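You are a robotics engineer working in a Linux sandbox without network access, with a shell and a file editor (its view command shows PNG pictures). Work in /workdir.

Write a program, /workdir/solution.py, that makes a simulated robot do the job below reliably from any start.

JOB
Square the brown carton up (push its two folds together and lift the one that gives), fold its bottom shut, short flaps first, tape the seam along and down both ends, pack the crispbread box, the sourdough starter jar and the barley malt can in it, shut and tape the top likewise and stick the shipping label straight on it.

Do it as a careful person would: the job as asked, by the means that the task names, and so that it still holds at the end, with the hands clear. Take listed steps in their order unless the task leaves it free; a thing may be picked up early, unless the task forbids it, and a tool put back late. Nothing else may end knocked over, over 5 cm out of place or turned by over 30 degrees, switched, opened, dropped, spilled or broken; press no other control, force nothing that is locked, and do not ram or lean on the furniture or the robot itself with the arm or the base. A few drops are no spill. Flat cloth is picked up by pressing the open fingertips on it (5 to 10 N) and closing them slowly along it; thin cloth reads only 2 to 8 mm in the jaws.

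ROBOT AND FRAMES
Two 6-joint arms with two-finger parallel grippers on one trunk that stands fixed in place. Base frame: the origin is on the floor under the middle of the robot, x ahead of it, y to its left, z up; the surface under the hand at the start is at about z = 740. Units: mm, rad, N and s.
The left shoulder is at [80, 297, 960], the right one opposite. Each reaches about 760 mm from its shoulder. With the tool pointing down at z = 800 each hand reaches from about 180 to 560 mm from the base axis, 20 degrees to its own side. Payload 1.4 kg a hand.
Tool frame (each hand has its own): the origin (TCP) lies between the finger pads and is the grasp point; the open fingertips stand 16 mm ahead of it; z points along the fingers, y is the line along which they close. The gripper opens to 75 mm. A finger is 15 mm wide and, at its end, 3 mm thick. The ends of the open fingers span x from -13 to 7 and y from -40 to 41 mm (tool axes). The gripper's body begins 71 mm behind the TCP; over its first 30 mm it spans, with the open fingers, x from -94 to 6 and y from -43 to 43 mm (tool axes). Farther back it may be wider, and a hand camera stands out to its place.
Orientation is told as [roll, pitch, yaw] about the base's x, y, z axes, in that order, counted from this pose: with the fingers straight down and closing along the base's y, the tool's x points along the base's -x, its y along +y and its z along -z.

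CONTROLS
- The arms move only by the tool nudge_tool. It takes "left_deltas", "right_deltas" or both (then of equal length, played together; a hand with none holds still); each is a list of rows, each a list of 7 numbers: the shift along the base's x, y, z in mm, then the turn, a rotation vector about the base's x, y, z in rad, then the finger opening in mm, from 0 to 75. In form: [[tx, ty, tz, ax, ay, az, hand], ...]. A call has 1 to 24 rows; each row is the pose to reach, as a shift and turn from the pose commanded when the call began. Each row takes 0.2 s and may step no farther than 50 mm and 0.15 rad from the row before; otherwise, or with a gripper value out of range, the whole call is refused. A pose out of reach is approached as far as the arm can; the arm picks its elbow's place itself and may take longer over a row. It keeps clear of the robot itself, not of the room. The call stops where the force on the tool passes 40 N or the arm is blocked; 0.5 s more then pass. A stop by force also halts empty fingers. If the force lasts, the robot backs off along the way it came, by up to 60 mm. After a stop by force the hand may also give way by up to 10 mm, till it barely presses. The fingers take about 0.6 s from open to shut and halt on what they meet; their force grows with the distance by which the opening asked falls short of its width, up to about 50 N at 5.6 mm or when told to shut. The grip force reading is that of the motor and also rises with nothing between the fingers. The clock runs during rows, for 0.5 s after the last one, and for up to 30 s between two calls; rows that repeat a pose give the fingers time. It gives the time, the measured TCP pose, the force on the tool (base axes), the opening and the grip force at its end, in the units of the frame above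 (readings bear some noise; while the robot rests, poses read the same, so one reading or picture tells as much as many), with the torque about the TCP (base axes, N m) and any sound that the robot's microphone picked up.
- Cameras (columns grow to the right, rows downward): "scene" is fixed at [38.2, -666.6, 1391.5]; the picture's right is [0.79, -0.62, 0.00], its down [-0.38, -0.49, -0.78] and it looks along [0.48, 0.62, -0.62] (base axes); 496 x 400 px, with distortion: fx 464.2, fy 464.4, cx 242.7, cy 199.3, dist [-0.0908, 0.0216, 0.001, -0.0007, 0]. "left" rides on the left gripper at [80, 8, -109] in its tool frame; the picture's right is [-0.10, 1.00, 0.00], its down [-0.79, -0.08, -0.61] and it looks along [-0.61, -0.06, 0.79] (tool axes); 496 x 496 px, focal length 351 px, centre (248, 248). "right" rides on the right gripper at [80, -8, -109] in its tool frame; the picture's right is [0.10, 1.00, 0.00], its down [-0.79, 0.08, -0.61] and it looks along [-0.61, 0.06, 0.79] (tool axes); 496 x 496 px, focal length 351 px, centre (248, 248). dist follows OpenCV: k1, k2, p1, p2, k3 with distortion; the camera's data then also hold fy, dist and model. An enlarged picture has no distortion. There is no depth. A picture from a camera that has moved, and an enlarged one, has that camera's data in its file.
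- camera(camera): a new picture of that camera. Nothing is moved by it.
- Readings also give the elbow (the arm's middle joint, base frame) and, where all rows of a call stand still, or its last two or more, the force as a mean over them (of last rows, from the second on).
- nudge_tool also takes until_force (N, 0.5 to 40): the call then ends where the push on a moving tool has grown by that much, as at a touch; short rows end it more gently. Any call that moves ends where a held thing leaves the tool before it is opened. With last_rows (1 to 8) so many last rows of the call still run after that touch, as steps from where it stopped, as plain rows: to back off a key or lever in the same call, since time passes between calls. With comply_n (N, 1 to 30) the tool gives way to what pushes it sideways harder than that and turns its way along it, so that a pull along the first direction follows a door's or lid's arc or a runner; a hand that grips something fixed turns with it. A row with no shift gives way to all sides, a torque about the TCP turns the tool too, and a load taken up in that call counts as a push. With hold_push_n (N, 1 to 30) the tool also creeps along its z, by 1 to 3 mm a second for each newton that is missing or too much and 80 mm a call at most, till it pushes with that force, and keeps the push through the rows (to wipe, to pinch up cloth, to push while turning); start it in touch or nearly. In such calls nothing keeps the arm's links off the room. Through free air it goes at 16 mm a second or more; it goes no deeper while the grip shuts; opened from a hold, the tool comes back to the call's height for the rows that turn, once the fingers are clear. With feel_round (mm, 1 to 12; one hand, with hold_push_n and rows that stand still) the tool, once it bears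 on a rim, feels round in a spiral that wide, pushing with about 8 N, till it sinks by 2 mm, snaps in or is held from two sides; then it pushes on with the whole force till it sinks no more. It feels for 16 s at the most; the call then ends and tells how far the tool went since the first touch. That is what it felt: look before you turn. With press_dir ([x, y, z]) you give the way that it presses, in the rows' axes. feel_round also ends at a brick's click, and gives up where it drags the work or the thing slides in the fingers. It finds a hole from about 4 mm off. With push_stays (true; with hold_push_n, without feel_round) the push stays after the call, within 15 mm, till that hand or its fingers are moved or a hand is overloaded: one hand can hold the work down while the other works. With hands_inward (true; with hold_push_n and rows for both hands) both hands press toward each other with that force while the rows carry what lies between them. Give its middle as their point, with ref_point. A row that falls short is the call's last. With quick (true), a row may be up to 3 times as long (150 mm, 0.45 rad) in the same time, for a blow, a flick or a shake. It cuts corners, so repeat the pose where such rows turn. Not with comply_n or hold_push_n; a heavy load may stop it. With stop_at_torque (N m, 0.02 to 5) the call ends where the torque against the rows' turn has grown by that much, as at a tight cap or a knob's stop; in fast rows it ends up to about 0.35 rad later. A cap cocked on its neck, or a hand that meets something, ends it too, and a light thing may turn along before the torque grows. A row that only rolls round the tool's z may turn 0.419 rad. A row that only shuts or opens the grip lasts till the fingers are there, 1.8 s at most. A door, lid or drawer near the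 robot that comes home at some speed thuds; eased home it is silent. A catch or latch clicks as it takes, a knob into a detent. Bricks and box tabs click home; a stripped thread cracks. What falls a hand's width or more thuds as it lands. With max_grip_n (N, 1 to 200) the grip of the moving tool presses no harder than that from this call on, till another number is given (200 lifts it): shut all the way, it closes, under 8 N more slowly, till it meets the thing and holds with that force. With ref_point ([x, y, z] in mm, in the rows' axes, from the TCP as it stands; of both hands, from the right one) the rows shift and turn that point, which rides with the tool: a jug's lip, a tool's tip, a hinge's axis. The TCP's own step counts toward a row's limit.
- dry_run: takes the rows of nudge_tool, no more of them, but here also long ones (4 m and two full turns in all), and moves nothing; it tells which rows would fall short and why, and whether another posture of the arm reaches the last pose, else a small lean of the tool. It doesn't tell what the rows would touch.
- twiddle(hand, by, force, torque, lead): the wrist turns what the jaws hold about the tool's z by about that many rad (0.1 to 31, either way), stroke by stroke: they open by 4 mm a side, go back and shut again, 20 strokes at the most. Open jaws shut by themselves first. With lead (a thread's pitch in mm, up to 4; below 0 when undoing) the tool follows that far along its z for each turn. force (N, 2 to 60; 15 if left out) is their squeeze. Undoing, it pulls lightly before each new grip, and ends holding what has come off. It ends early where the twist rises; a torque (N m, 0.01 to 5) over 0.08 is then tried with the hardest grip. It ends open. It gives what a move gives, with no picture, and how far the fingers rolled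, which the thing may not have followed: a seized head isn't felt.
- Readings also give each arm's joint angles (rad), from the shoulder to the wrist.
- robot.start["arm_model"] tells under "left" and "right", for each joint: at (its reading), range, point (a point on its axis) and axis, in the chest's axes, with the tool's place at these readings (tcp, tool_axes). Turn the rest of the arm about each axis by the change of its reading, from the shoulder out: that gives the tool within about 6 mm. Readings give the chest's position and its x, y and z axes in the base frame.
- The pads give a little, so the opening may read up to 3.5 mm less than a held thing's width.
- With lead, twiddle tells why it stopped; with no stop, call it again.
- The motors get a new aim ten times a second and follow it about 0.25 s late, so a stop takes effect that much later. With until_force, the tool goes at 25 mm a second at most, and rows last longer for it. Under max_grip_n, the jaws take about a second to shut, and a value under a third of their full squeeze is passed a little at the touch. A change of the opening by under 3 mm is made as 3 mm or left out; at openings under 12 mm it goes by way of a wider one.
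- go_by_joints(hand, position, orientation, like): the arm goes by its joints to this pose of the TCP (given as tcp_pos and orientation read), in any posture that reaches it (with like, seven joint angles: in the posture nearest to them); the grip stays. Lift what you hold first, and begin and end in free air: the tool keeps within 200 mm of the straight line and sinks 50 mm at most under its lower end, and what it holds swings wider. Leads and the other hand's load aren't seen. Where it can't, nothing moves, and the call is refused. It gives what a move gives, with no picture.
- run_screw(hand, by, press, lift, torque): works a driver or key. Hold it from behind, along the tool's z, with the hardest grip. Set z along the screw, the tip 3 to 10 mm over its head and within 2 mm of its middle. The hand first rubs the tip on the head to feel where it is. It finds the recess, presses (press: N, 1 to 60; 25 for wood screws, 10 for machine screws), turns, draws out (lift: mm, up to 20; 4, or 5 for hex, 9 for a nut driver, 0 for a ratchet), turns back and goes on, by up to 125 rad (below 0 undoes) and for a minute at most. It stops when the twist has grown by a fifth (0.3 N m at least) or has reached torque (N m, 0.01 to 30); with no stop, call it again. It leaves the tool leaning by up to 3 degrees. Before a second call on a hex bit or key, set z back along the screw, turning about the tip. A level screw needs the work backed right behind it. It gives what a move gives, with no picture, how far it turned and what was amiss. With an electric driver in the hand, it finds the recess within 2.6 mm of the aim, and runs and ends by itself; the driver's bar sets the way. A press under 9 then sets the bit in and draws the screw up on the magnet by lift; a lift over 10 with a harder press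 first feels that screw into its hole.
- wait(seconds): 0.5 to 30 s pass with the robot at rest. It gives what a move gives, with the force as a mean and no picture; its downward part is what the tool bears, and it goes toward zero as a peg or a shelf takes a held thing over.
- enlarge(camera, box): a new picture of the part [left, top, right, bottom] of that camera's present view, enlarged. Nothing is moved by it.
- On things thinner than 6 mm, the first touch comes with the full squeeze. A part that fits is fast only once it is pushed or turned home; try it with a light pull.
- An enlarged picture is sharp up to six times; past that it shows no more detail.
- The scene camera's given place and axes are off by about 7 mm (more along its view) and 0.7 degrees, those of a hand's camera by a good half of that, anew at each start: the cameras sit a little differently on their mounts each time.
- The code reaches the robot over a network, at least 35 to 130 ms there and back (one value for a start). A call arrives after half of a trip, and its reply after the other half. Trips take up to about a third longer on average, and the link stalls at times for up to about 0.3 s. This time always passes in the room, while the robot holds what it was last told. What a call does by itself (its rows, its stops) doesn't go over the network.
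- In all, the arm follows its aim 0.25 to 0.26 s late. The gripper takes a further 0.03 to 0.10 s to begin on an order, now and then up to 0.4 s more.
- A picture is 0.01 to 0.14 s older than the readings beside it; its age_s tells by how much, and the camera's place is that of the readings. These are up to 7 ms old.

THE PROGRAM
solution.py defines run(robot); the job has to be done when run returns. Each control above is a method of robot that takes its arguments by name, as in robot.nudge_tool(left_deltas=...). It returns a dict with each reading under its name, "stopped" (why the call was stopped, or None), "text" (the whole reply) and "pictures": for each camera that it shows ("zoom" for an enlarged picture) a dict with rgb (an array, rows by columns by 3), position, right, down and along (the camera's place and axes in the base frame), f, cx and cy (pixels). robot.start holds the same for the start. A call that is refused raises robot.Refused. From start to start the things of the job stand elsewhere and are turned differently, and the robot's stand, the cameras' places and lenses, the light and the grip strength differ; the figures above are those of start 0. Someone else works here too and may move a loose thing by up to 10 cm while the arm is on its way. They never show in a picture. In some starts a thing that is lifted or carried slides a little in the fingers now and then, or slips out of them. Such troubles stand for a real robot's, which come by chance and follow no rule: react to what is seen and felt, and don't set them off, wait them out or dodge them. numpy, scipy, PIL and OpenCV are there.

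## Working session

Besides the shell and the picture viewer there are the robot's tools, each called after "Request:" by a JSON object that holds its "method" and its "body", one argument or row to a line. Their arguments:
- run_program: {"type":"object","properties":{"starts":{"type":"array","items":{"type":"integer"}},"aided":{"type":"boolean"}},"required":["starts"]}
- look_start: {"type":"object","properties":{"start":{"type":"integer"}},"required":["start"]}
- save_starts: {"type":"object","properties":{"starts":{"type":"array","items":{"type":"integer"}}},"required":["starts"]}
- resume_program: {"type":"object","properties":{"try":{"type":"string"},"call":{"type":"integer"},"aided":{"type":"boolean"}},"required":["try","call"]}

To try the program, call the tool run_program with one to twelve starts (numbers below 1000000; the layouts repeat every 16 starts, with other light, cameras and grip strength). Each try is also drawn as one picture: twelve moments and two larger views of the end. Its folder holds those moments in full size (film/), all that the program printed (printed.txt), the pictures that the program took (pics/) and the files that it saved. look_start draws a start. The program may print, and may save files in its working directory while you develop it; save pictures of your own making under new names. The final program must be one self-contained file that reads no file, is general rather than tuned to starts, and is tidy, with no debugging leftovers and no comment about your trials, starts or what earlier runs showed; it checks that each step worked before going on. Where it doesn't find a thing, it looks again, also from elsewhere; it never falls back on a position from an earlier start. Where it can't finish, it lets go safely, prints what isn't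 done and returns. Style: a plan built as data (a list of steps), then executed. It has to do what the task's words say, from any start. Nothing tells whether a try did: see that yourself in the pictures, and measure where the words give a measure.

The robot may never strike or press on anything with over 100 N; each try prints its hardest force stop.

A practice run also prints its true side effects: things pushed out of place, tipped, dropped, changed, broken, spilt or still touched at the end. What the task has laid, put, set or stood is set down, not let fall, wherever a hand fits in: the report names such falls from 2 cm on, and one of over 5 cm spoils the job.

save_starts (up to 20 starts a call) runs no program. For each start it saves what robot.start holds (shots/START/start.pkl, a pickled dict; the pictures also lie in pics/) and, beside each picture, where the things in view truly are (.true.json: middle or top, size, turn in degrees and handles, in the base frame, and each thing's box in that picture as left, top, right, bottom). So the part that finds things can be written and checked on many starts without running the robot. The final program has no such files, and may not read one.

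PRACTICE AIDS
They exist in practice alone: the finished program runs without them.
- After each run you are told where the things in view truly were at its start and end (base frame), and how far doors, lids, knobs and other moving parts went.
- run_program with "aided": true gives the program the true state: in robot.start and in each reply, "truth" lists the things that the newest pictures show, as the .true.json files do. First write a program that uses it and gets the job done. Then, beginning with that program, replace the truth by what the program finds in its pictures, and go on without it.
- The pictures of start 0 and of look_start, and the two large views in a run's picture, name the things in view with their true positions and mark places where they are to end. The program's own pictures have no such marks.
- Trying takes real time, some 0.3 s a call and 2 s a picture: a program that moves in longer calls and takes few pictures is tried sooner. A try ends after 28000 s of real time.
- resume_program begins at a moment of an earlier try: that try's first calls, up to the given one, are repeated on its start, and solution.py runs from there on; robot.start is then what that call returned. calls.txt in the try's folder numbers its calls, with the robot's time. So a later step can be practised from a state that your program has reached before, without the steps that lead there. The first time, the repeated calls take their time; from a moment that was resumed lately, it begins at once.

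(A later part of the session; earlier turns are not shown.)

```bash
cd /workdir && W=150 dev/l
```

```text
#### 044_start4
== step 3 after call 50 clock 72.8 real 0 square the carton up
[53]  l tip=[443.6 193.4 788.4] e=[-0.9 -0.7 -1.6] eR=[-0.2 0.4 0.3] F=[1.1 0.7 2.1] gap=0.0
[53]  r tip=[442.3 -186.9 799.5] e=[0.3 -1.3 0.1] eR=[0.2 0.1 -0.4] F=[-0.3 0.2 2.8] gap=39.9
[56] see carton [444.0 -1.8 746.1] yaw -90.2 fold 2 flaps [[0, 0, 0, 0], [0, 0, 0, 0]] | err [-1.0 -1.8 -0.5] 0.2deg fold 2  m=0.88 moved 0
[57]  l tip=[443.2 189.9 748.5] e=[-1.4 -1.2 1.5] eR=[-0.4 0.3 0.3] F=[0.6 0.9 3.2] gap=0.0
[57]  r tip=[441.5 -179.6 759.7] e=[-0.5 -0.2 0.3] eR=[0.4 0.3 0.0] F=[0.7 -1.9 2.0] gap=39.9
[58]  l tip=[440.4 186.2 742.5] e=[-4.1 0.2 0.6] eR=[-0.5 1.0 0.2] F=[0.0 2.0 3.8] gap=0.0
[58]  r tip=[439.8 -172.9 758.8] e=[-2.2 -0.5 -0.6] eR=[0.2 0.5 0.0] F=[-0.8 -1.2 2.5] gap=39.9
[58]  true [445.0 -0.0 746.6] ex[   0 -100    0] ey[100   0   0] yaw -90.0 fold 2 
[59]  l tip=[440.3 185.4 742.4] e=[-4.1 1.3 0.4] eR=[-0.3 1.2 0.5] F=[-0.3 8.3 6.6] gap=0.0
[59]  r tip=[439.6 -166.7 758.6] e=[-2.3 2.7 -0.8] eR=[0.2 0.5 0.2] F=[0.9 -6.8 2.4] gap=40.5
[59]  true [445.0 3.0 746.6] ex[   0 -100    0] ey[100   0   0] yaw -90.0 fold 2 
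[60]  l tip=[441.0 183.8 741.6] e=[-3.5 -0.4 -0.3] eR=[0.2 0.8 0.2] F=[1.3 21.8 4.3] gap=0.0
[60]  r tip=[438.6 -165.9 757.8] e=[-3.3 3.6 -1.5] eR=[-0.3 0.6 0.5] F=[1.7 -21.7 3.9] gap=41.7
[61]  l tip=[441.0 183.4 741.6] e=[-3.5 -0.8 -0.3] eR=[0.1 0.8 0.2] F=[1.4 23.3 5.8] gap=0.0
[61]  r tip=[445.8 -160.9 793.6] e=[3.5 4.4 9.0] eR=[0.8 -1.1 0.4] F=[-0.9 -20.2 -0.4] gap=41.4
[61]  true [447.6 5.3 763.3] ex[   2 -100    0] ey[100   2   0] yaw -88.9 fold 15 
[62]  l tip=[441.0 183.7 741.8] e=[-3.5 -0.5 -0.1] eR=[-0.0 1.0 0.3] F=[1.0 18.2 5.7] gap=0.0
[62]  r tip=[446.3 -146.9 831.1] e=[3.9 10.8 23.0] eR=[3.4 -1.3 0.5] F=[-1.6 -17.7 3.2] gap=40.8
[62]  true [448.7 12.5 782.0] ex[   2 -100    0] ey[100   2   0] yaw -88.9 fold 31 
[63]  l tip=[440.6 184.6 742.2] e=[-3.9 0.5 0.3] eR=[-0.3 1.1 0.6] F=[1.8 12.0 7.3] gap=0.0
[63]  r tip=[447.3 -141.8 835.7] e=[2.1 -7.8 12.5] eR=[-0.6 -0.9 -0.6] F=[-3.2 -13.9 3.0] gap=40.8
[63]  true [448.7 13.9 784.4] ex[   2 -100    0] ey[100   2   0] yaw -88.9 fold 33 
[64]  l tip=[440.7 184.9 742.3] e=[-3.8 0.8 0.3] eR=[-0.4 1.3 0.8] F=[2.5 8.4 6.5] gap=0.0
[64]  r tip=[447.8 -129.8 850.9] e=[2.5 -17.7 2.6] eR=[-3.1 -0.7 -1.0] F=[-1.5 -10.9 2.7] gap=40.5
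[64]  true [448.9 20.1 792.6] ex[   2 -100    0] ey[100   2   0] yaw -88.9 fold 40 
[65]  l tip=[440.7 185.3 742.4] e=[-3.8 1.1 0.5] eR=[-0.4 1.4 1.0] F=[0.5 5.3 5.9] gap=0.0
[65]  r tip=[447.9 -112.0 868.6] e=[2.4 -21.9 2.0] eR=[-3.9 -0.6 -1.6] F=[0.1 -9.7 4.2] gap=40.5
[65]  true [448.0 28.0 801.6] ex[   2 -100    0] ey[100   2   0] yaw -88.9 fold 50 
[66]  l tip=[440.8 185.2 742.5] e=[-3.7 1.1 0.5] eR=[-0.4 1.4 1.0] F=[1.4 5.5 7.0] gap=0.0
[66]  r tip=[447.4 -75.8 891.9] e=[1.8 -17.4 10.3] eR=[-3.0 -0.6 -1.5] F=[-6.3 -8.7 9.7] gap=40.2
[66]  true [448.4 46.8 813.4] ex[   2 -100   -1] ey[100   2   0] yaw -88.9 fold 67 
[67]  l tip=[440.8 185.2 742.5] e=[-3.7 1.1 0.5] eR=[-0.4 1.4 1.2] F=[1.0 4.8 8.1] gap=0.0
[67]  r tip=[446.7 -29.1 905.1] e=[1.1 -1.3 18.0] eR=[-0.4 -0.8 -0.7] F=[-4.6 -4.6 10.5] gap=39.6
[67]  true [447.9 71.0 819.4] ex[   2 -100   -1] ey[100   2   0] yaw -88.9 fold 87 
[68]  l tip=[447.9 208.1 767.4] e=[3.0 -0.9 2.3] eR=[-0.7 -0.5 -0.3] F=[-0.6 -1.0 -3.2] gap=0.0
[68]  true [447.9 72.3 818.3] ex[   2 -100    0] ey[100   2   0] yaw -88.9 fold 88 
[69]  l tip=[449.8 208.3 895.5] e=[4.6 -0.6 5.2] eR=[-0.6 -2.1 -0.4] F=[-0.4 -0.7 -1.9] gap=0.0
[69]  true [447.9 73.0 818.3] ex[   2 -100    0] ey[100   2   0] yaw -88.9 fold 88 
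[70]  r tip=[446.4 5.5 903.8] e=[0.8 5.1 18.7] eR=[1.7 -0.9 -0.1] F=[-7.0 -5.0 8.7] gap=39.6
[70]  true [447.3 88.9 817.4] ex[   2 -100    0] ey[100   2   0] yaw -88.9 fold 100 
[71]  r tip=[447.0 25.6 898.9] e=[1.3 -1.0 22.4] eR=[1.9 -0.4 -0.4] F=[-5.7 -6.8 9.2] gap=39.6
[71]  true [447.5 98.3 814.8] ex[   2 -100    0] ey[100   2   0] yaw -88.9 fold 108 
[72]  r tip=[447.8 67.3 876.0] e=[2.0 16.4 13.9] eR=[3.5 -1.6 0.9] F=[-5.3 -1.1 4.1] gap=39.6
[72]  true [446.9 120.2 802.8] ex[   2 -100    0] ey[100   2   0] yaw -88.9 fold 128 
[73]  r tip=[454.0 76.4 863.2] e=[7.9 2.2 21.4] eR=[2.4 -1.7 -0.4] F=[-6.6 -8.2 8.7] gap=39.9
[73]  true [448.6 119.0 796.2] ex[   3 -100    0] ey[100   3   0] yaw -88.3 fold 135 
[74]  r tip=[446.8 58.1 873.0] e=[1.1 5.7 8.7] eR=[1.8 -0.8 0.3] F=[5.9 4.6 1.1] gap=39.9
[74]  true [447.9 106.0 801.6] ex[   4 -100    0] ey[100   4   0] yaw -87.7 fold 130 
[75]  r tip=[447.8 31.5 890.1] e=[2.1 5.0 8.6] eR=[1.3 -1.0 0.3] F=[6.3 4.7 1.4] gap=39.9
[75]  true [448.4 92.5 809.7] ex[   4 -100    0] ey[100   4   0] yaw -87.7 fold 117 
[76]  r tip=[448.2 5.5 900.2] e=[2.5 5.1 10.1] eR=[1.4 -1.3 0.1] F=[5.8 4.4 1.5] gap=39.9
[76]  true [448.9 80.3 815.5] ex[   4 -100    0] ey[100   4   0] yaw -87.7 fold 107 
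[77]  r tip=[445.7 -16.9 905.8] e=[0.4 1.5 -1.2] eR=[0.0 -0.0 0.0] F=[4.0 3.0 -1.0] gap=39.9
[77]  true [449.4 69.0 817.9] ex[   4 -100    0] ey[100   4   0] yaw -87.7 fold 98 
[78]  r tip=[444.8 -40.3 934.4] e=[-0.5 1.4 -1.2] eR=[-0.3 0.1 -0.0] F=[-0.7 0.6 -3.2] gap=39.9
[78]  true [449.5 47.5 818.1] ex[   4 -100    0] ey[100   4   0] yaw -87.7 fold 81 
[79]  l tip=[386.3 146.4 982.8] e=[-0.0 2.6 0.6] eR=[0.3 -0.4 0.1] F=[3.9 -1.3 2.1] gap=75.0
[79]  r tip=[393.1 -33.2 964.8] e=[0.4 0.2 0.9] eR=[0.3 -0.1 -0.0] F=[5.7 2.9 2.0] gap=75.0
[82] see carton [449.2 45.2 817.6] yaw -88.2 fold 81 flaps [[0, 0, 0, 0], [0, 0, 0, 0]] | err [-0.4 -1.4 -0.6] 0.4deg fold 81  m=0.91 moved 28
== step 4 after call 82 clock 120.6 real 82 stand it bottom up
[83]  l tip=[407.0 186.2 830.3] e=[-2.5 -1.3 -2.1] eR=[-0.2 0.8 0.1] F=[0.5 1.3 2.2] gap=0.0
[83]  r tip=[415.6 -99.5 830.3] e=[-3.1 -0.2 -2.2] eR=[0.0 0.5 -0.1] F=[-0.1 -0.4 2.8] gap=0.0
[86] see carton [451.4 48.0 817.6] yaw -88.9 fold 81 flaps [[0, 0, 0, 0], [0, 0, 0, 0]] | err [0.6 -1.8 -0.6] 0.0deg fold 81  m=0.94 moved 4
[87]  l tip=[414.7 187.9 833.0] e=[1.1 -2.8 0.3] eR=[-0.2 -0.2 -0.0] F=[-3.8 -1.4 0.8] gap=0.0
[87]  r tip=[414.9 -97.3 829.4] e=[-4.2 -1.2 -3.1] eR=[0.1 0.7 0.3] F=[-1.0 -1.5 2.4] gap=0.0
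[87]  true [450.8 49.7 818.2] ex[   2 -100    0] ey[100   2   0] yaw -88.9 fold 81 
[88]  l tip=[411.7 172.9 815.1] e=[-2.0 0.0 -2.2] eR=[0.2 1.1 0.1] F=[0.9 1.1 3.3] gap=0.0
[88]  r tip=[418.8 -78.8 816.4] e=[0.0 -0.6 -1.1] eR=[0.1 0.5 0.1] F=[-2.5 -2.9 1.8] gap=0.0
[88]  true [450.8 49.7 818.2] ex[   2 -100    0] ey[100   2   0] yaw -88.9 fold 81 
[89]  l tip=[414.0 162.3 817.1] e=[-0.1 1.5 -0.4] eR=[0.0 0.5 0.3] F=[-2.0 7.2 3.6] gap=0.0
[89]  r tip=[422.3 -67.9 820.2] e=[3.5 -1.5 2.5] eR=[0.1 -0.5 -0.6] F=[-2.1 -8.0 2.6] gap=0.0
[89]  true [454.7 50.5 818.1] ex[   3 -100    0] ey[100   3   0] yaw -88.3 fold 81 
[90]  l tip=[391.8 152.9 849.9] e=[2.0 1.3 -0.5] eR=[0.2 -1.0 0.3] F=[-0.6 6.0 -3.1] gap=0.0
[90]  r tip=[399.0 -75.6 852.3] e=[5.4 -0.1 1.7] eR=[-0.2 -1.7 -0.5] F=[0.4 -4.4 -3.1] gap=0.0
[90]  true [430.6 40.7 841.9] ex[   3 -100    0] ey[ 98   3 -20] yaw -88.2 fold 87 
[91]  l tip=[363.4 138.9 888.9] e=[2.4 1.3 -1.3] eR=[0.1 -0.7 0.1] F=[-4.8 6.6 -1.1] gap=0.0
[91]  r tip=[368.6 -89.9 890.0] e=[5.2 -0.4 -0.3] eR=[-0.4 -1.6 -0.3] F=[0.7 -3.5 -3.8] gap=0.0
[91]  true [396.3 25.9 870.2] ex[   1 -100    0] ey[ 87   1 -49] yaw -89.2 fold 87 
[92]  l tip=[340.7 124.2 919.0] e=[0.9 0.9 -0.7] eR=[-0.0 -0.2 0.2] F=[-5.3 6.2 -1.0] gap=0.0
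[92]  r tip=[342.9 -105.1 917.5] e=[2.0 -1.3 -2.1] eR=[-0.6 -1.1 0.0] F=[-6.5 -4.4 -0.4] gap=0.0
[92]  true [362.9 10.4 888.3] ex[   0 -100    0] ey[ 62   0 -78] yaw -90.0 fold 88 
[93]  l tip=[328.1 108.0 931.7] e=[-0.4 -5.1 1.5] eR=[-1.5 0.1 -0.2] F=[-5.9 3.1 -2.1] gap=0.0
[93]  r tip=[331.2 -110.4 930.2] e=[2.5 2.9 0.1] eR=[1.1 -0.5 0.3] F=[-4.4 -3.3 -0.9] gap=0.0
[93]  true [316.9 5.1 887.5] ex[ 19 -98   7] ey[ 23  -2 -97] yaw -79.0 fold 63 
[94]  l tip=[356.2 103.0 921.0] e=[-2.9 -9.8 2.6] eR=[-2.7 0.3 -0.7] F=[-6.9 1.6 -2.3] gap=0.0
[94]  r tip=[359.7 -102.9 918.6] e=[0.5 10.0 0.4] eR=[2.5 -0.1 0.5] F=[-6.3 -2.0 -1.9] gap=0.0
[94]  true [337.3 8.5 872.0] ex[ 31 -95   0] ey[   9    3 -100] yaw -71.9 fold 56 
[95]  l tip=[387.8 102.1 919.1] e=[-2.5 -10.8 1.2] eR=[-2.7 0.1 -0.8] F=[-8.3 1.5 -1.4] gap=0.0
[95]  r tip=[392.1 -101.5 919.2] e=[1.7 11.4 1.3] eR=[2.6 -0.4 0.5] F=[-7.6 -1.5 -2.1] gap=0.0
[95]  true [368.5 9.6 871.3] ex[ 31 -95   0] ey[   7    2 -100] yaw -71.9 fold 56 
[96]  l tip=[418.2 102.2 911.6] e=[-2.6 -10.7 -0.4] eR=[-2.3 -0.1 -0.8] F=[-7.5 1.7 -1.9] gap=0.0
[96]  r tip=[420.8 -100.2 913.6] e=[-0.1 12.7 1.6] eR=[2.6 -0.5 0.7] F=[-7.7 -2.1 -1.3] gap=0.0
[96]  true [394.8 9.9 866.0] ex[ 30 -95   0] ey[   0    0 -100] yaw -72.5 fold 55 
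[97]  l tip=[440.9 103.0 910.0] e=[-8.6 -10.0 9.1] eR=[-2.0 1.7 -0.6] F=[-9.9 2.8 2.1] gap=0.0
[97]  r tip=[444.4 -97.5 914.3] e=[-5.4 15.3 13.2] eR=[3.0 0.6 0.3] F=[-10.0 -1.7 2.5] gap=0.0
[97]  true [415.1 12.9 868.0] ex[ 30 -95   0] ey[  -3   -1 -100] yaw -72.5 fold 54 btf=6
[98]  l tip=[443.0 121.1 903.2] e=[-6.6 -0.3 2.6] eR=[-0.2 1.8 0.1] F=[4.9 -0.5 0.6] gap=0.0
[98]  r tip=[449.3 -119.5 908.6] e=[-0.8 1.8 7.9] eR=[0.7 -0.3 -0.2] F=[2.2 0.8 0.5] gap=0.0
[98]  true [412.8 8.2 866.0] ex[ 32 -95   0] ey[   0    0 -100] yaw -71.4 fold 60 
[99]  l tip=[450.9 149.8 904.8] e=[0.8 1.2 -0.7] eR=[0.4 -0.3 0.1] F=[-0.4 -0.1 -3.1] gap=0.0
[99]  r tip=[450.7 -147.6 910.5] e=[0.6 0.9 4.9] eR=[0.2 -0.5 -0.2] F=[-0.9 0.3 -2.2] gap=0.0
[99]  true [412.8 8.2 866.0] ex[ 32 -95   0] ey[   0    0 -100] yaw -71.4 fold 60 
[100]  l tip=[375.8 57.1 1030.1] e=[-1.7 1.3 0.9] eR=[0.4 0.1 -0.6] F=[4.7 -3.7 3.8] gap=75.0
[100]  r tip=[385.2 -100.1 1012.1] e=[-1.3 -0.2 1.1] eR=[0.1 -0.0 -0.2] F=[5.2 1.1 3.4] gap=75.0
[103] see carton NOT FOUND; expected carton [450.0 0.0 865.6] yaw -90.0 fold 81 flaps [[0, 0, 0, 0], [0, 0, 0, 0]] | err [37.2 -8.2 -0.4] 18.6deg fold
[104]  l tip=[338.1 293.8 1022.6] e=[-0.2 4.0 1.6] eR=[0.9 -0.1 -0.1] F=[3.1 -1.7 2.6] gap=75.0
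[104]  r tip=[339.4 -287.8 1021.3] e=[1.1 1.7 0.3] eR=[0.2 -0.1 0.4] F=[4.4 1.2 2.0] gap=75.0
[107] see carton NOT FOUND; expected carton [450.0 0.0 865.6] yaw -90.0 fold 81 flaps [[0, 0, 0, 0], [0, 0, 0, 0]] | err [37.2 -8.2 -0.4] 18.6deg fold
[108]  l tip=[406.0 146.5 1003.6] e=[-0.6 -0.3 -1.8] eR=[-0.2 0.1 -0.6] F=[-3.4 2.4 -3.1] gap=75.0
[108]  r tip=[406.8 -146.0 1004.5] e=[0.2 0.9 -1.0] eR=[-0.1 0.1 0.3] F=[-5.2 -1.2 -2.6] gap=75.0
[111] see carton NOT FOUND; expected carton [450.0 0.0 865.6] yaw -90.0 fold 81 flaps [[0, 0, 0, 0], [0, 0, 0, 0]] | err [37.2 -8.2 -0.4] 18.6deg fold
[112]  l tip=[238.1 323.9 949.8] e=[-0.6 -0.2 0.6] eR=[-0.3 0.1 -0.4] F=[3.6 -1.4 2.0] gap=75.0
[112]  r tip=[241.0 -324.0 948.6] e=[2.1 0.3 -0.6] eR=[-0.3 -0.5 0.1] F=[3.9 1.8 1.2] gap=75.0
[115] see carton NOT FOUND; expected carton [450.0 0.0 865.6] yaw -90.0 fold 81 flaps [[0, 0, 0, 0], [0, 0, 0, 0]] | err [36.2 -9.0 -0.4] 18.6deg fold
== step 5 after call 115 clock 183.0 real 210 END
```

```bash
cd /workdir && cat runs/027_start4/solution.py | head -40; cut -c1-170 runs/027_start4/log.txt | head -48; tail -22 runs/025_start4/solution.py; grep -v " l tip\| r tip" runs/025_start4/log.txt | cut -c1-120 | tail -22
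```

```text
import sys; sys.path.insert(0,'/workdir/dev')
from rig1 import *
def run(robot):
    quiet(); g=resume(robot,'025',43); t0=time.time()
    a=vec(0.09,1,0); a=unit(a); c=vec(437.8,83.4,818.3)-35*np.cross(a,Z)
    def both(p,pitch,out,a=a,side=35): 
        yaw=math.degrees(math.atan2(-a[0],a[1])); return {h:tip(p+a*SIDE[h]*(113.5+out),down(yaw,pitch,-SIDE[h]*side)) for h in HANDS}
    def path(L): return {h:[x[h] for x in L] for h in HANDS}
    g.move(**both(c+Z*130,40,25),gap={'right':0})
    g.move(**both(c+Z*3,40,20),step=20)
    g.move(**both(c,40,0),push={'left':-5*a,'right':5*a},step=4,hold=2)
    g.move(**path([both(vec(x,y,z),p,0,Y) for x,y,z,p in ((400,70,850,30),(380,40,890,15),(360,10,920,0),(345,0,930,-10))]),step=12,push={'left':-5*Y,'right':5*Y}); fr(g)
    e=vec(362,0,740)
    def arc(d): t=math.radians(d); return e-160*vec(math.cos(t),0,-math.sin(t))+78.5*vec(math.sin(t),0,math.cos(t))
    for d in (60,70,80,90):
        g.move(**both(arc(d),-10,0,Y),step=6,push={'left':-5*Y-1.5*Z,'right':5*Y-1.5*Z}); g.show(); fr(g)
    g.move(**both(arc(90),-10,25,Y),push={'left':vec(0,0,0),'right':vec(0,0,0)},step=5); F=fr(g); g.zoom('scene',(445,0,830),600)
    F=F or Pose((440,0,865))
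    if robot.start.get('truth') is None: m=vec(440,0,865)
    else: m=F.p
    def fold(phi,r=45,side=35,pitch=15,out=4):
        t=math.radians(phi); p=vec(m[0]-20,m[1],912.5+r*math.cos(t)+out*math.sin(t)); return both(p,pitch,-3.5-r*math.sin(t)+out*math.cos(t),Y,side)
    g.move(**fold(0,out=25)); g.show()
    for phi,s in ((15,35),(30,35),(60,35),(90,30)):
        g.move(**fold(phi,side=s),step=8); g.show(); fr(g)
    g.zoom('scene',(445,0,900),500)
    g.move(**path([fold(60),fold(30),fold(0)]),step=10); fr(g)
    g.move(**path([fold(30),fold(60),fold(90,side=30),fold(110,side=22),fold(130,side=15)]),step=10); g.show(); fr(g)
    g.move(**path([fold(110,side=22),fold(90,side=30),fold(60),fold(30),fold(0)]),step=10); fr(g)
    g.zoom('scene',(445,0,900),500)
    print(time.time()-t0)
[47]  C[281, -4, 862] y-92 t69 | bbf=0 btf=0 bw=88 fbf=0? ftf=0 lbf=0 ltf=0 lw=92 rbf=-0 rtf=-0 rw=92
    mid [353.1  -3.2 888.3] ex [-0.04 -1.    0.03] ey [ 0.35 -0.04 -0.94]
[48]  l tip=[350.3 110.4 919.6] e=[0.3 -2.8 1.6] eR=[-1.1 -0.5 -0.4] F=[-0.4 3.8 3.8] gap=0.0
[48]  r tip=[350.0 -113.0 916.3] e=[0.1 0.4 -1.6] eR=[0.5 -0.4 0.8] F=[-0.2 -3.3 2.6] gap=0.0
[48]  C[270, -2, 864] y-90 t79 | bbf=0 btf=0 bw=90 fbf=0? ftf=3 lbf=0 ltf=0 lw=90 rbf=-0 rtf=-0 rw=90
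    mid [345.8  -2.5 878.7] ex [ 0. -1.  0.] ey [ 0.2  -0.   -0.98]
[49]  l tip=[378.6 111.2 915.1] e=[-2.3 -2.1 -2.2] eR=[-1.0 0.2 -0.9] F=[-6.2 4.2 -1.5] gap=0.0
[49]  r tip=[377.4 -111.9 914.4] e=[-3.5 1.6 -2.8] eR=[0.3 0.2 0.6] F=[-6.8 -4.2 -2.0] gap=0.0
[49]  C[295, 0, 866] y-91 t82 | bbf=0 btf=0 bw=91 fbf=0? ftf=1 lbf=0 ltf=0 lw=89 rbf=-0 rtf=-0 rw=89
    mid [371.   -2.3 876.2] ex [-0.01 -1.    0.01] ey [ 0.14 -0.01 -0.99]
[50]  l tip=[408.5 110.9 909.2] e=[-2.9 -2.4 -2.1] eR=[-0.7 -0.1 -1.0] F=[-7.7 4.2 -2.2] gap=0.0
[50]  r tip=[408.7 -112.2 909.4] e=[-2.7 1.3 -1.8] eR=[0.3 0.1 0.6] F=[-7.0 -3.9 -1.3] gap=0.0
[50]  C[322, -1, 867] y-91 t86 | bbf=0 btf=0 bw=91 fbf=0? ftf=1 lbf=0 ltf=0 lw=89 rbf=-0 rtf=-0 rw=89
    mid [399.4  -2.2 872.4] ex [-0.01 -1.    0.01] ey [ 0.06 -0.01 -1.  ]
[51]  l tip=[433.8 111.4 901.9] e=[-6.5 -2.0 1.8] eR=[-0.4 0.5 -0.9] F=[-8.9 4.1 0.3] gap=0.0
[51]  r tip=[435.1 -111.0 902.4] e=[-5.2 2.5 2.4] eR=[0.2 0.6 0.8] F=[-9.1 -3.3 -0.7] gap=0.0
[51]  C[344, 0, 866] y-90 t90 | bbf=0 btf=3 bw=91 fbf=0? ftf=1 lbf=0 ltf=0 lw=89 rbf=-0 rtf=-0 rw=89
    mid [421.3  -1.7 866. ] ex [-0.01 -1.    0.  ] ey [-0. -0. -1.]
[52]  C[344, 0, 866] y-90 t90 | bbf=0 btf=2 bw=91 fbf=0? ftf=1 lbf=0 ltf=0 lw=89 rbf=-0 rtf=-0 rw=89
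    mid [421.3  -1.7 866. ] ex [-0.01 -1.    0.  ] ey [-0. -0. -1.]
[54]  l tip=[398.3 134.4 956.9] e=[-2.9 1.0 -0.4] eR=[0.0 1.0 0.4] F=[4.7 0.4 2.4] gap=0.0
[54]  r tip=[398.9 -136.8 957.3] e=[-2.2 -0.2 -0.1] eR=[0.2 0.9 -0.1] F=[4.6 -1.7 2.3] gap=0.0
[55]  l tip=[399.8 108.2 954.0] e=[-1.6 7.3 -2.7] eR=[1.3 0.7 1.2] F=[-5.5 4.0 -0.5] gap=0.0
[55]  r tip=[401.9 -110.7 955.0] e=[0.5 -6.5 -1.8] eR=[-1.1 0.3 -1.1] F=[-5.7 -4.2 -1.1] gap=0.0
[55]  C[344, -2, 866] y-90 t90 | bbf=0 btf=2? bw=91 fbf=0 ftf=1 lbf=4 ltf=0 lw=89 rbf=4 rtf=-0 rw=89
    mid [421.3  -3.5 866. ] ex [-0.01 -1.    0.  ] ey [-0. -0. -1.]
[56]  l tip=[401.4 103.3 952.5] e=[-0.0 13.3 -0.6] eR=[2.1 0.3 1.7] F=[-1.4 5.8 3.7] gap=0.0
[56]  r tip=[402.7 -105.6 953.8] e=[1.2 -12.4 0.6] eR=[-1.7 -0.0 -1.5] F=[-0.5 -5.5 4.8] gap=0.0
[56]  C[346, -2, 866] y-90 t90 | bbf=0 btf=2? bw=91 fbf=0 ftf=0 lbf=10 ltf=0 lw=89 rbf=11 rtf=-0 rw=89
    mid [422.3  -3.5 866. ] ex [-0.01 -1.    0.  ] ey [-0. -0. -1.]
[57]  l tip=[404.9 91.1 942.6] e=[3.2 18.9 4.6] eR=[2.8 -0.2 2.6] F=[-0.3 7.2 6.5] gap=0.0
[57]  r tip=[405.8 -93.8 940.9] e=[4.1 -18.3 2.8] eR=[-2.7 -0.6 -2.2] F=[0.4 -7.3 5.7] gap=0.0
[57]  C[347, -2, 866] y-90 t90 | bbf=0 btf=2? bw=91 fbf=0 ftf=-1 lbf=34 ltf=0 lw=89 rbf=35 rtf=-0 rw=89
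    mid [424.3  -3.5 866. ] ex [-0.01 -1.    0.  ] ey [-0. -0. -1.]
[58]  l tip=[404.5 77.3 923.9] e=[2.9 13.5 7.6] eR=[1.2 -0.4 2.0] F=[-0.1 7.6 7.9] gap=0.0
[58]  r tip=[406.3 -80.5 923.7] e=[4.6 -13.4 7.3] eR=[-1.1 -0.8 -1.5] F=[-0.2 -5.9 6.5] gap=0.0
[58]  C[347, -2, 866] y-90 t90 | bbf=0 btf=2? bw=91 fbf=0 ftf=-1 lbf=78 ltf=0 lw=89 rbf=74 rtf=-0 rw=89
    mid [424.3  -3.5 866. ] ex [-0.01 -1.    0.  ] ey [-0. -0. -1.]
[60]  C[343, -2, 866] y-91 t90 | bbf=0 btf=2? bw=92 fbf=0 ftf=1 lbf=38 ltf=0 lw=88 rbf=36 rtf=-0 rw=88
    mid [420.3  -4.7 866. ] ex [-0.01 -1.    0.  ] ey [-0. -0. -1.]
[61]  l tip=[403.2 66.2 899.0] e=[1.7 -4.6 12.1] eR=[-2.1 -1.0 0.2] F=[-5.1 3.3 2.0] gap=0.0
[61]  r tip=[404.3 -70.1 899.3] e=[2.8 3.9 12.3] eR=[2.3 -0.9 -0.0] F=[-5.1 -3.3 3.1] gap=0.0
[61]  C[344, -2, 866] y-91 t90 | bbf=0 btf=2? bw=92 fbf=0 ftf=-0 lbf=116 ltf=0 lw=88 rbf=110 rtf=-0 rw=88
    mid [421.3  -5.7 866. ] ex [-0.01 -1.    0.  ] ey [-0. -0. -1.]
[62]  C[344, -2, 866] y-91 t90 | bbf=0 btf=2? bw=92 fbf=0 ftf=0 lbf=59 ltf=0 lw=88 rbf=56 rtf=-0 rw=88
    mid [420.3  -5.5 866. ] ex [-0.01 -1.    0.  ] ey [-0. -0. -1.]
66.20667481422424
import sys; sys.path.insert(0,'/workdir/dev')
from rig1 import *
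def run(robot):
    quiet(); g=resume(robot,'024',23); t0=time.time()
    RL=down(0,20,-25); RR=down(0,8,30); G=40; be=math.radians(60); UP=vec(-3,G/2,16)
    g.move(left=tip((440,215,790),RL),right=g.cmd['right'].shifted(vec(0,-130,0))); g.move(left=tip((440,205,750),RL),step=10); g.move(left=tip((440,110,750),RL),step=8); fr(g)
    yA=g.truth['brown carton']['centre'][1]+110 if 'brown carton' in g.seen else 108; yB=yA-220; print(yA)
    def hook(th,dz=0,dy=0):
        t=math.radians(th); b=(G*math.cos(be)-3.5*(1+math.cos(t)))/math.sin(min(t,2))
        a=max(20,min(G/math.sin(be)-3,G*math.sin(be)+b*math.cos(t)-3.5*math.sin(t)))
        return Pose(vec(446,yB-150*math.cos(t)+a+dy,743.5+150*math.sin(t)+3.5+dz)-RR@UP,RR)
    g.move(right=hook(68,40,-20)); g.move(right=[hook(68,4),hook(80),hook(90)],step=6,push={'right':vec(0,2,-3)}); fr(g)
    g.move(left=tip((420,260,900),RL))
    for top in (140,155,168):
        g.move(right=[hook(t) for t in range(100,top,10)]+[hook(top)],step=7,push={'right':vec(0,1,-4)}); g.show(top,['right']); fr(g)
        g.move(right=[hook(t,5) for t in range(top,95,-10)]+[hook(95,20)],step=9,push={'right':vec(0,0,0)}); g.box()
        g.move(right=[hook(85,30),hook(75,45)],step=7); fr(g,'free')
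        if 'brown carton' in g.seen: yB=g.truth['brown carton']['centre'][1]-110
        a=g.truth['left wall']['now']
        if top<168: g.move(right=[hook(a,30,-10),hook(a,2),hook(max(a,90))],step=7,push={'right':vec(0,1,-3)})
    g.zoom('scene',(445,0,800),600)
    print(time.time()-t0)
[26]  C[449, 6, 742] y-90 t0 | bbf=0 btf=0 bw=127 fbf=0 ftf=0 lbf=0 ltf=0 lw=53 rbf=-0 rtf=-0? rw=53
    mid [449.5 -38.8 803.4] ex [-0.01 -1.    0.  ] ey [ 1.   -0.01 -0.  ]
116.0
[28]  C[450, 5, 742] y-90 t0 | bbf=0 btf=0 bw=127 fbf=0 ftf=0? lbf=0 ltf=0 lw=53 rbf=-0 rtf=-0 rw=53
    mid [449.5 -39.8 803.4] ex [-0.01 -1.    0.  ] ey [ 1.   -0.01 -0.  ]
[30]  C[455, 81, 742] y-93 t0 | bbf=0 btf=0 bw=155 fbf=0 ftf=0 lbf=0 ltf=0 lw=25 rbf=-0 rtf=-0 rw=25
    mid [451.1  12.8 775.4] ex [-0.06 -1.    0.  ] ey [ 1.   -0.06 -0.  ]
[31]  C[454, 80, 742] y-94 t0 | bbf=0 btf=0 bw=142 fbf=0 ftf=0? lbf=0 ltf=0 lw=38 rbf=-0 rtf=-0 rw=38
[32] free C[454, 80, 742] y-94 t0 | bbf=0 btf=0 bw=142 fbf=0 ftf=0? lbf=0 ltf=0 lw=38 rbf=-0 rtf=-0 rw=38
    mid [449.5  21.  790.1] ex [-0.06 -1.    0.  ] ey [ 1.   -0.06 -0.  ]
[36]  C[456, 111, 744] y-98 t1 | bbf=0 btf=0 bw=45 fbf=0 ftf=0 lbf=0 ltf=0 lw=135 rbf=-0 rtf=-0 rw=135
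    mid [463.7 161.6 800.2] ex [-0.14 -0.99 -0.02] ey [ 0.99 -0.14 -0.  ]
[37]  C[444, 80, 742] y-96 t0 | bbf=0 btf=0 bw=86 fbf=0 ftf=0? lbf=0 ltf=0 lw=94 rbf=-0 rtf=-0 rw=94
[38] free C[444, 80, 742] y-96 t0 | bbf=0 btf=0 bw=94 fbf=0? ftf=0 lbf=0 ltf=0 lw=86 rbf=-0 rtf=-0 rw=86
    mid [443.5  74.9 818.4] ex [-0.1  -0.99  0.  ] ey [ 0.99 -0.1  -0.  ]
[41]  C[448, 103, 742] y-97 t0 | bbf=0 btf=0 bw=45 fbf=0 ftf=0 lbf=0 ltf=0 lw=135 rbf=-0 rtf=-0 rw=135
    mid [454.6 156.4 796.2] ex [-0.12 -0.99  0.  ] ey [ 0.99 -0.12 -0.  ]
[42]  C[437, 81, 742] y-95 t0 | bbf=0 btf=0 bw=86 fbf=0? ftf=0 lbf=0 ltf=0 lw=94 rbf=-0 rtf=-0 rw=94
[43] free C[437, 81, 742] y-95 t0 | bbf=0 btf=0 bw=88 fbf=0? ftf=0 lbf=0 ltf=0 lw=92 rbf=-0 rtf=-0 rw=92
    mid [437.8  83.4 818.3] ex [-0.09 -1.    0.  ] ey [ 1.   -0.09 -0.  ]
120.36241722106934
```

```bash
cd /workdir
grep -h "lw=" runs/029*/log.txt runs/031*/log.txt runs/035*/log.txt runs/036*/log.txt | grep -o "lw=[0-9]*" | uniq | tr '\n' ' '; sed -n 1,60p runs/030_start4/solution.py | cut -c1-260
```

```text
lw=88 lw=87 lw=88 lw=89 lw=90 lw=89 lw=88 lw=87 import sys; sys.path.insert(0,'/workdir/dev')
from rig1 import *
def run(robot):
    quiet(); g=resume(robot,'029',74); t0=time.time()
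    def both(p,pitch,out,a,side=35,k=1): 
        yaw=math.degrees(math.atan2(-a[0],a[1]))*k; return {h:tip(p+a*SIDE[h]*(113.5+out),down(yaw,pitch,-SIDE[h]*side)) for h in HANDS}
    def path(L): return {h:[x[h] for x in L] for h in HANDS}
    c=vec(423,-6,885)
    g.move(**both(c+Z*70,10,25,Y),gap={h:0 for h in HANDS},max_grip_n=200); g.move(**both(c,10,20,Y))
    g.move(**both(c,10,0,Y),push={'left':-5*Y,'right':5*Y},step=4,hold=1)
    for d,z in ((90,12),(80,12),(70,12),(60,12),(60,-3)):
        a=heading(d); g.move(**both(vec(420,-5,885+z),10,0,a),push={'left':-5*a,'right':5*a},step=8)
    g.move(**both(c,10,25,a),push={'left':0*Y,'right':0*Y},step=6); F=fr(g)
    m=F.p if F else vec(420,-5,866); a=-F.R[:,0] if F else a; n=np.cross(Z,a)
    R={'left':down(0,18,-30),'right':down(0,10,30)}
    def fold(phi,r=42,out=4):
        t=math.radians(phi); return {h:tip(vec(m[0],m[1],916+r*math.cos(t)+out*math.sin(t))+SIDE[h]*n*(75-r*math.sin(t)+out*math.cos(t)),R[h]) for h in HANDS}
    def push(phi,f):
        t=math.radians(phi); return {h:-f*(SIDE[h]*n*math.cos(t)+Z*math.sin(t)) for h in HANDS}
    s=fold(0,out=35); g.move(**{h:[tip(vec(m[0],m[1],930)+SIDE[h]*(a*150+n*105),R[h]),s[h]] for h in HANDS}); g.show(); fr(g)
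    g.move(**fold(0,out=7),step=8)
    for phi,f in ((5,2),(20,4),(40,6),(60,7),(75,8),(90,9)):
        g.move(**fold(phi,out=6),push=push(phi,f),step=6); g.show(); fr(g)
    g.zoom('scene',(420,0,900),400)
    g.call('wait',seconds=4); g.save(); fr(g)
    g.move(**path([fold(70),fold(50),fold(30),fold(10,out=10)]),push=push(0,0),step=8); fr(g)
    g.zoom('scene',(420,0,900),400); g.mem.update(m=m,a=a); g.call('wait',seconds=5); g.save(); fr(g)
    print(time.time()-t0)
```

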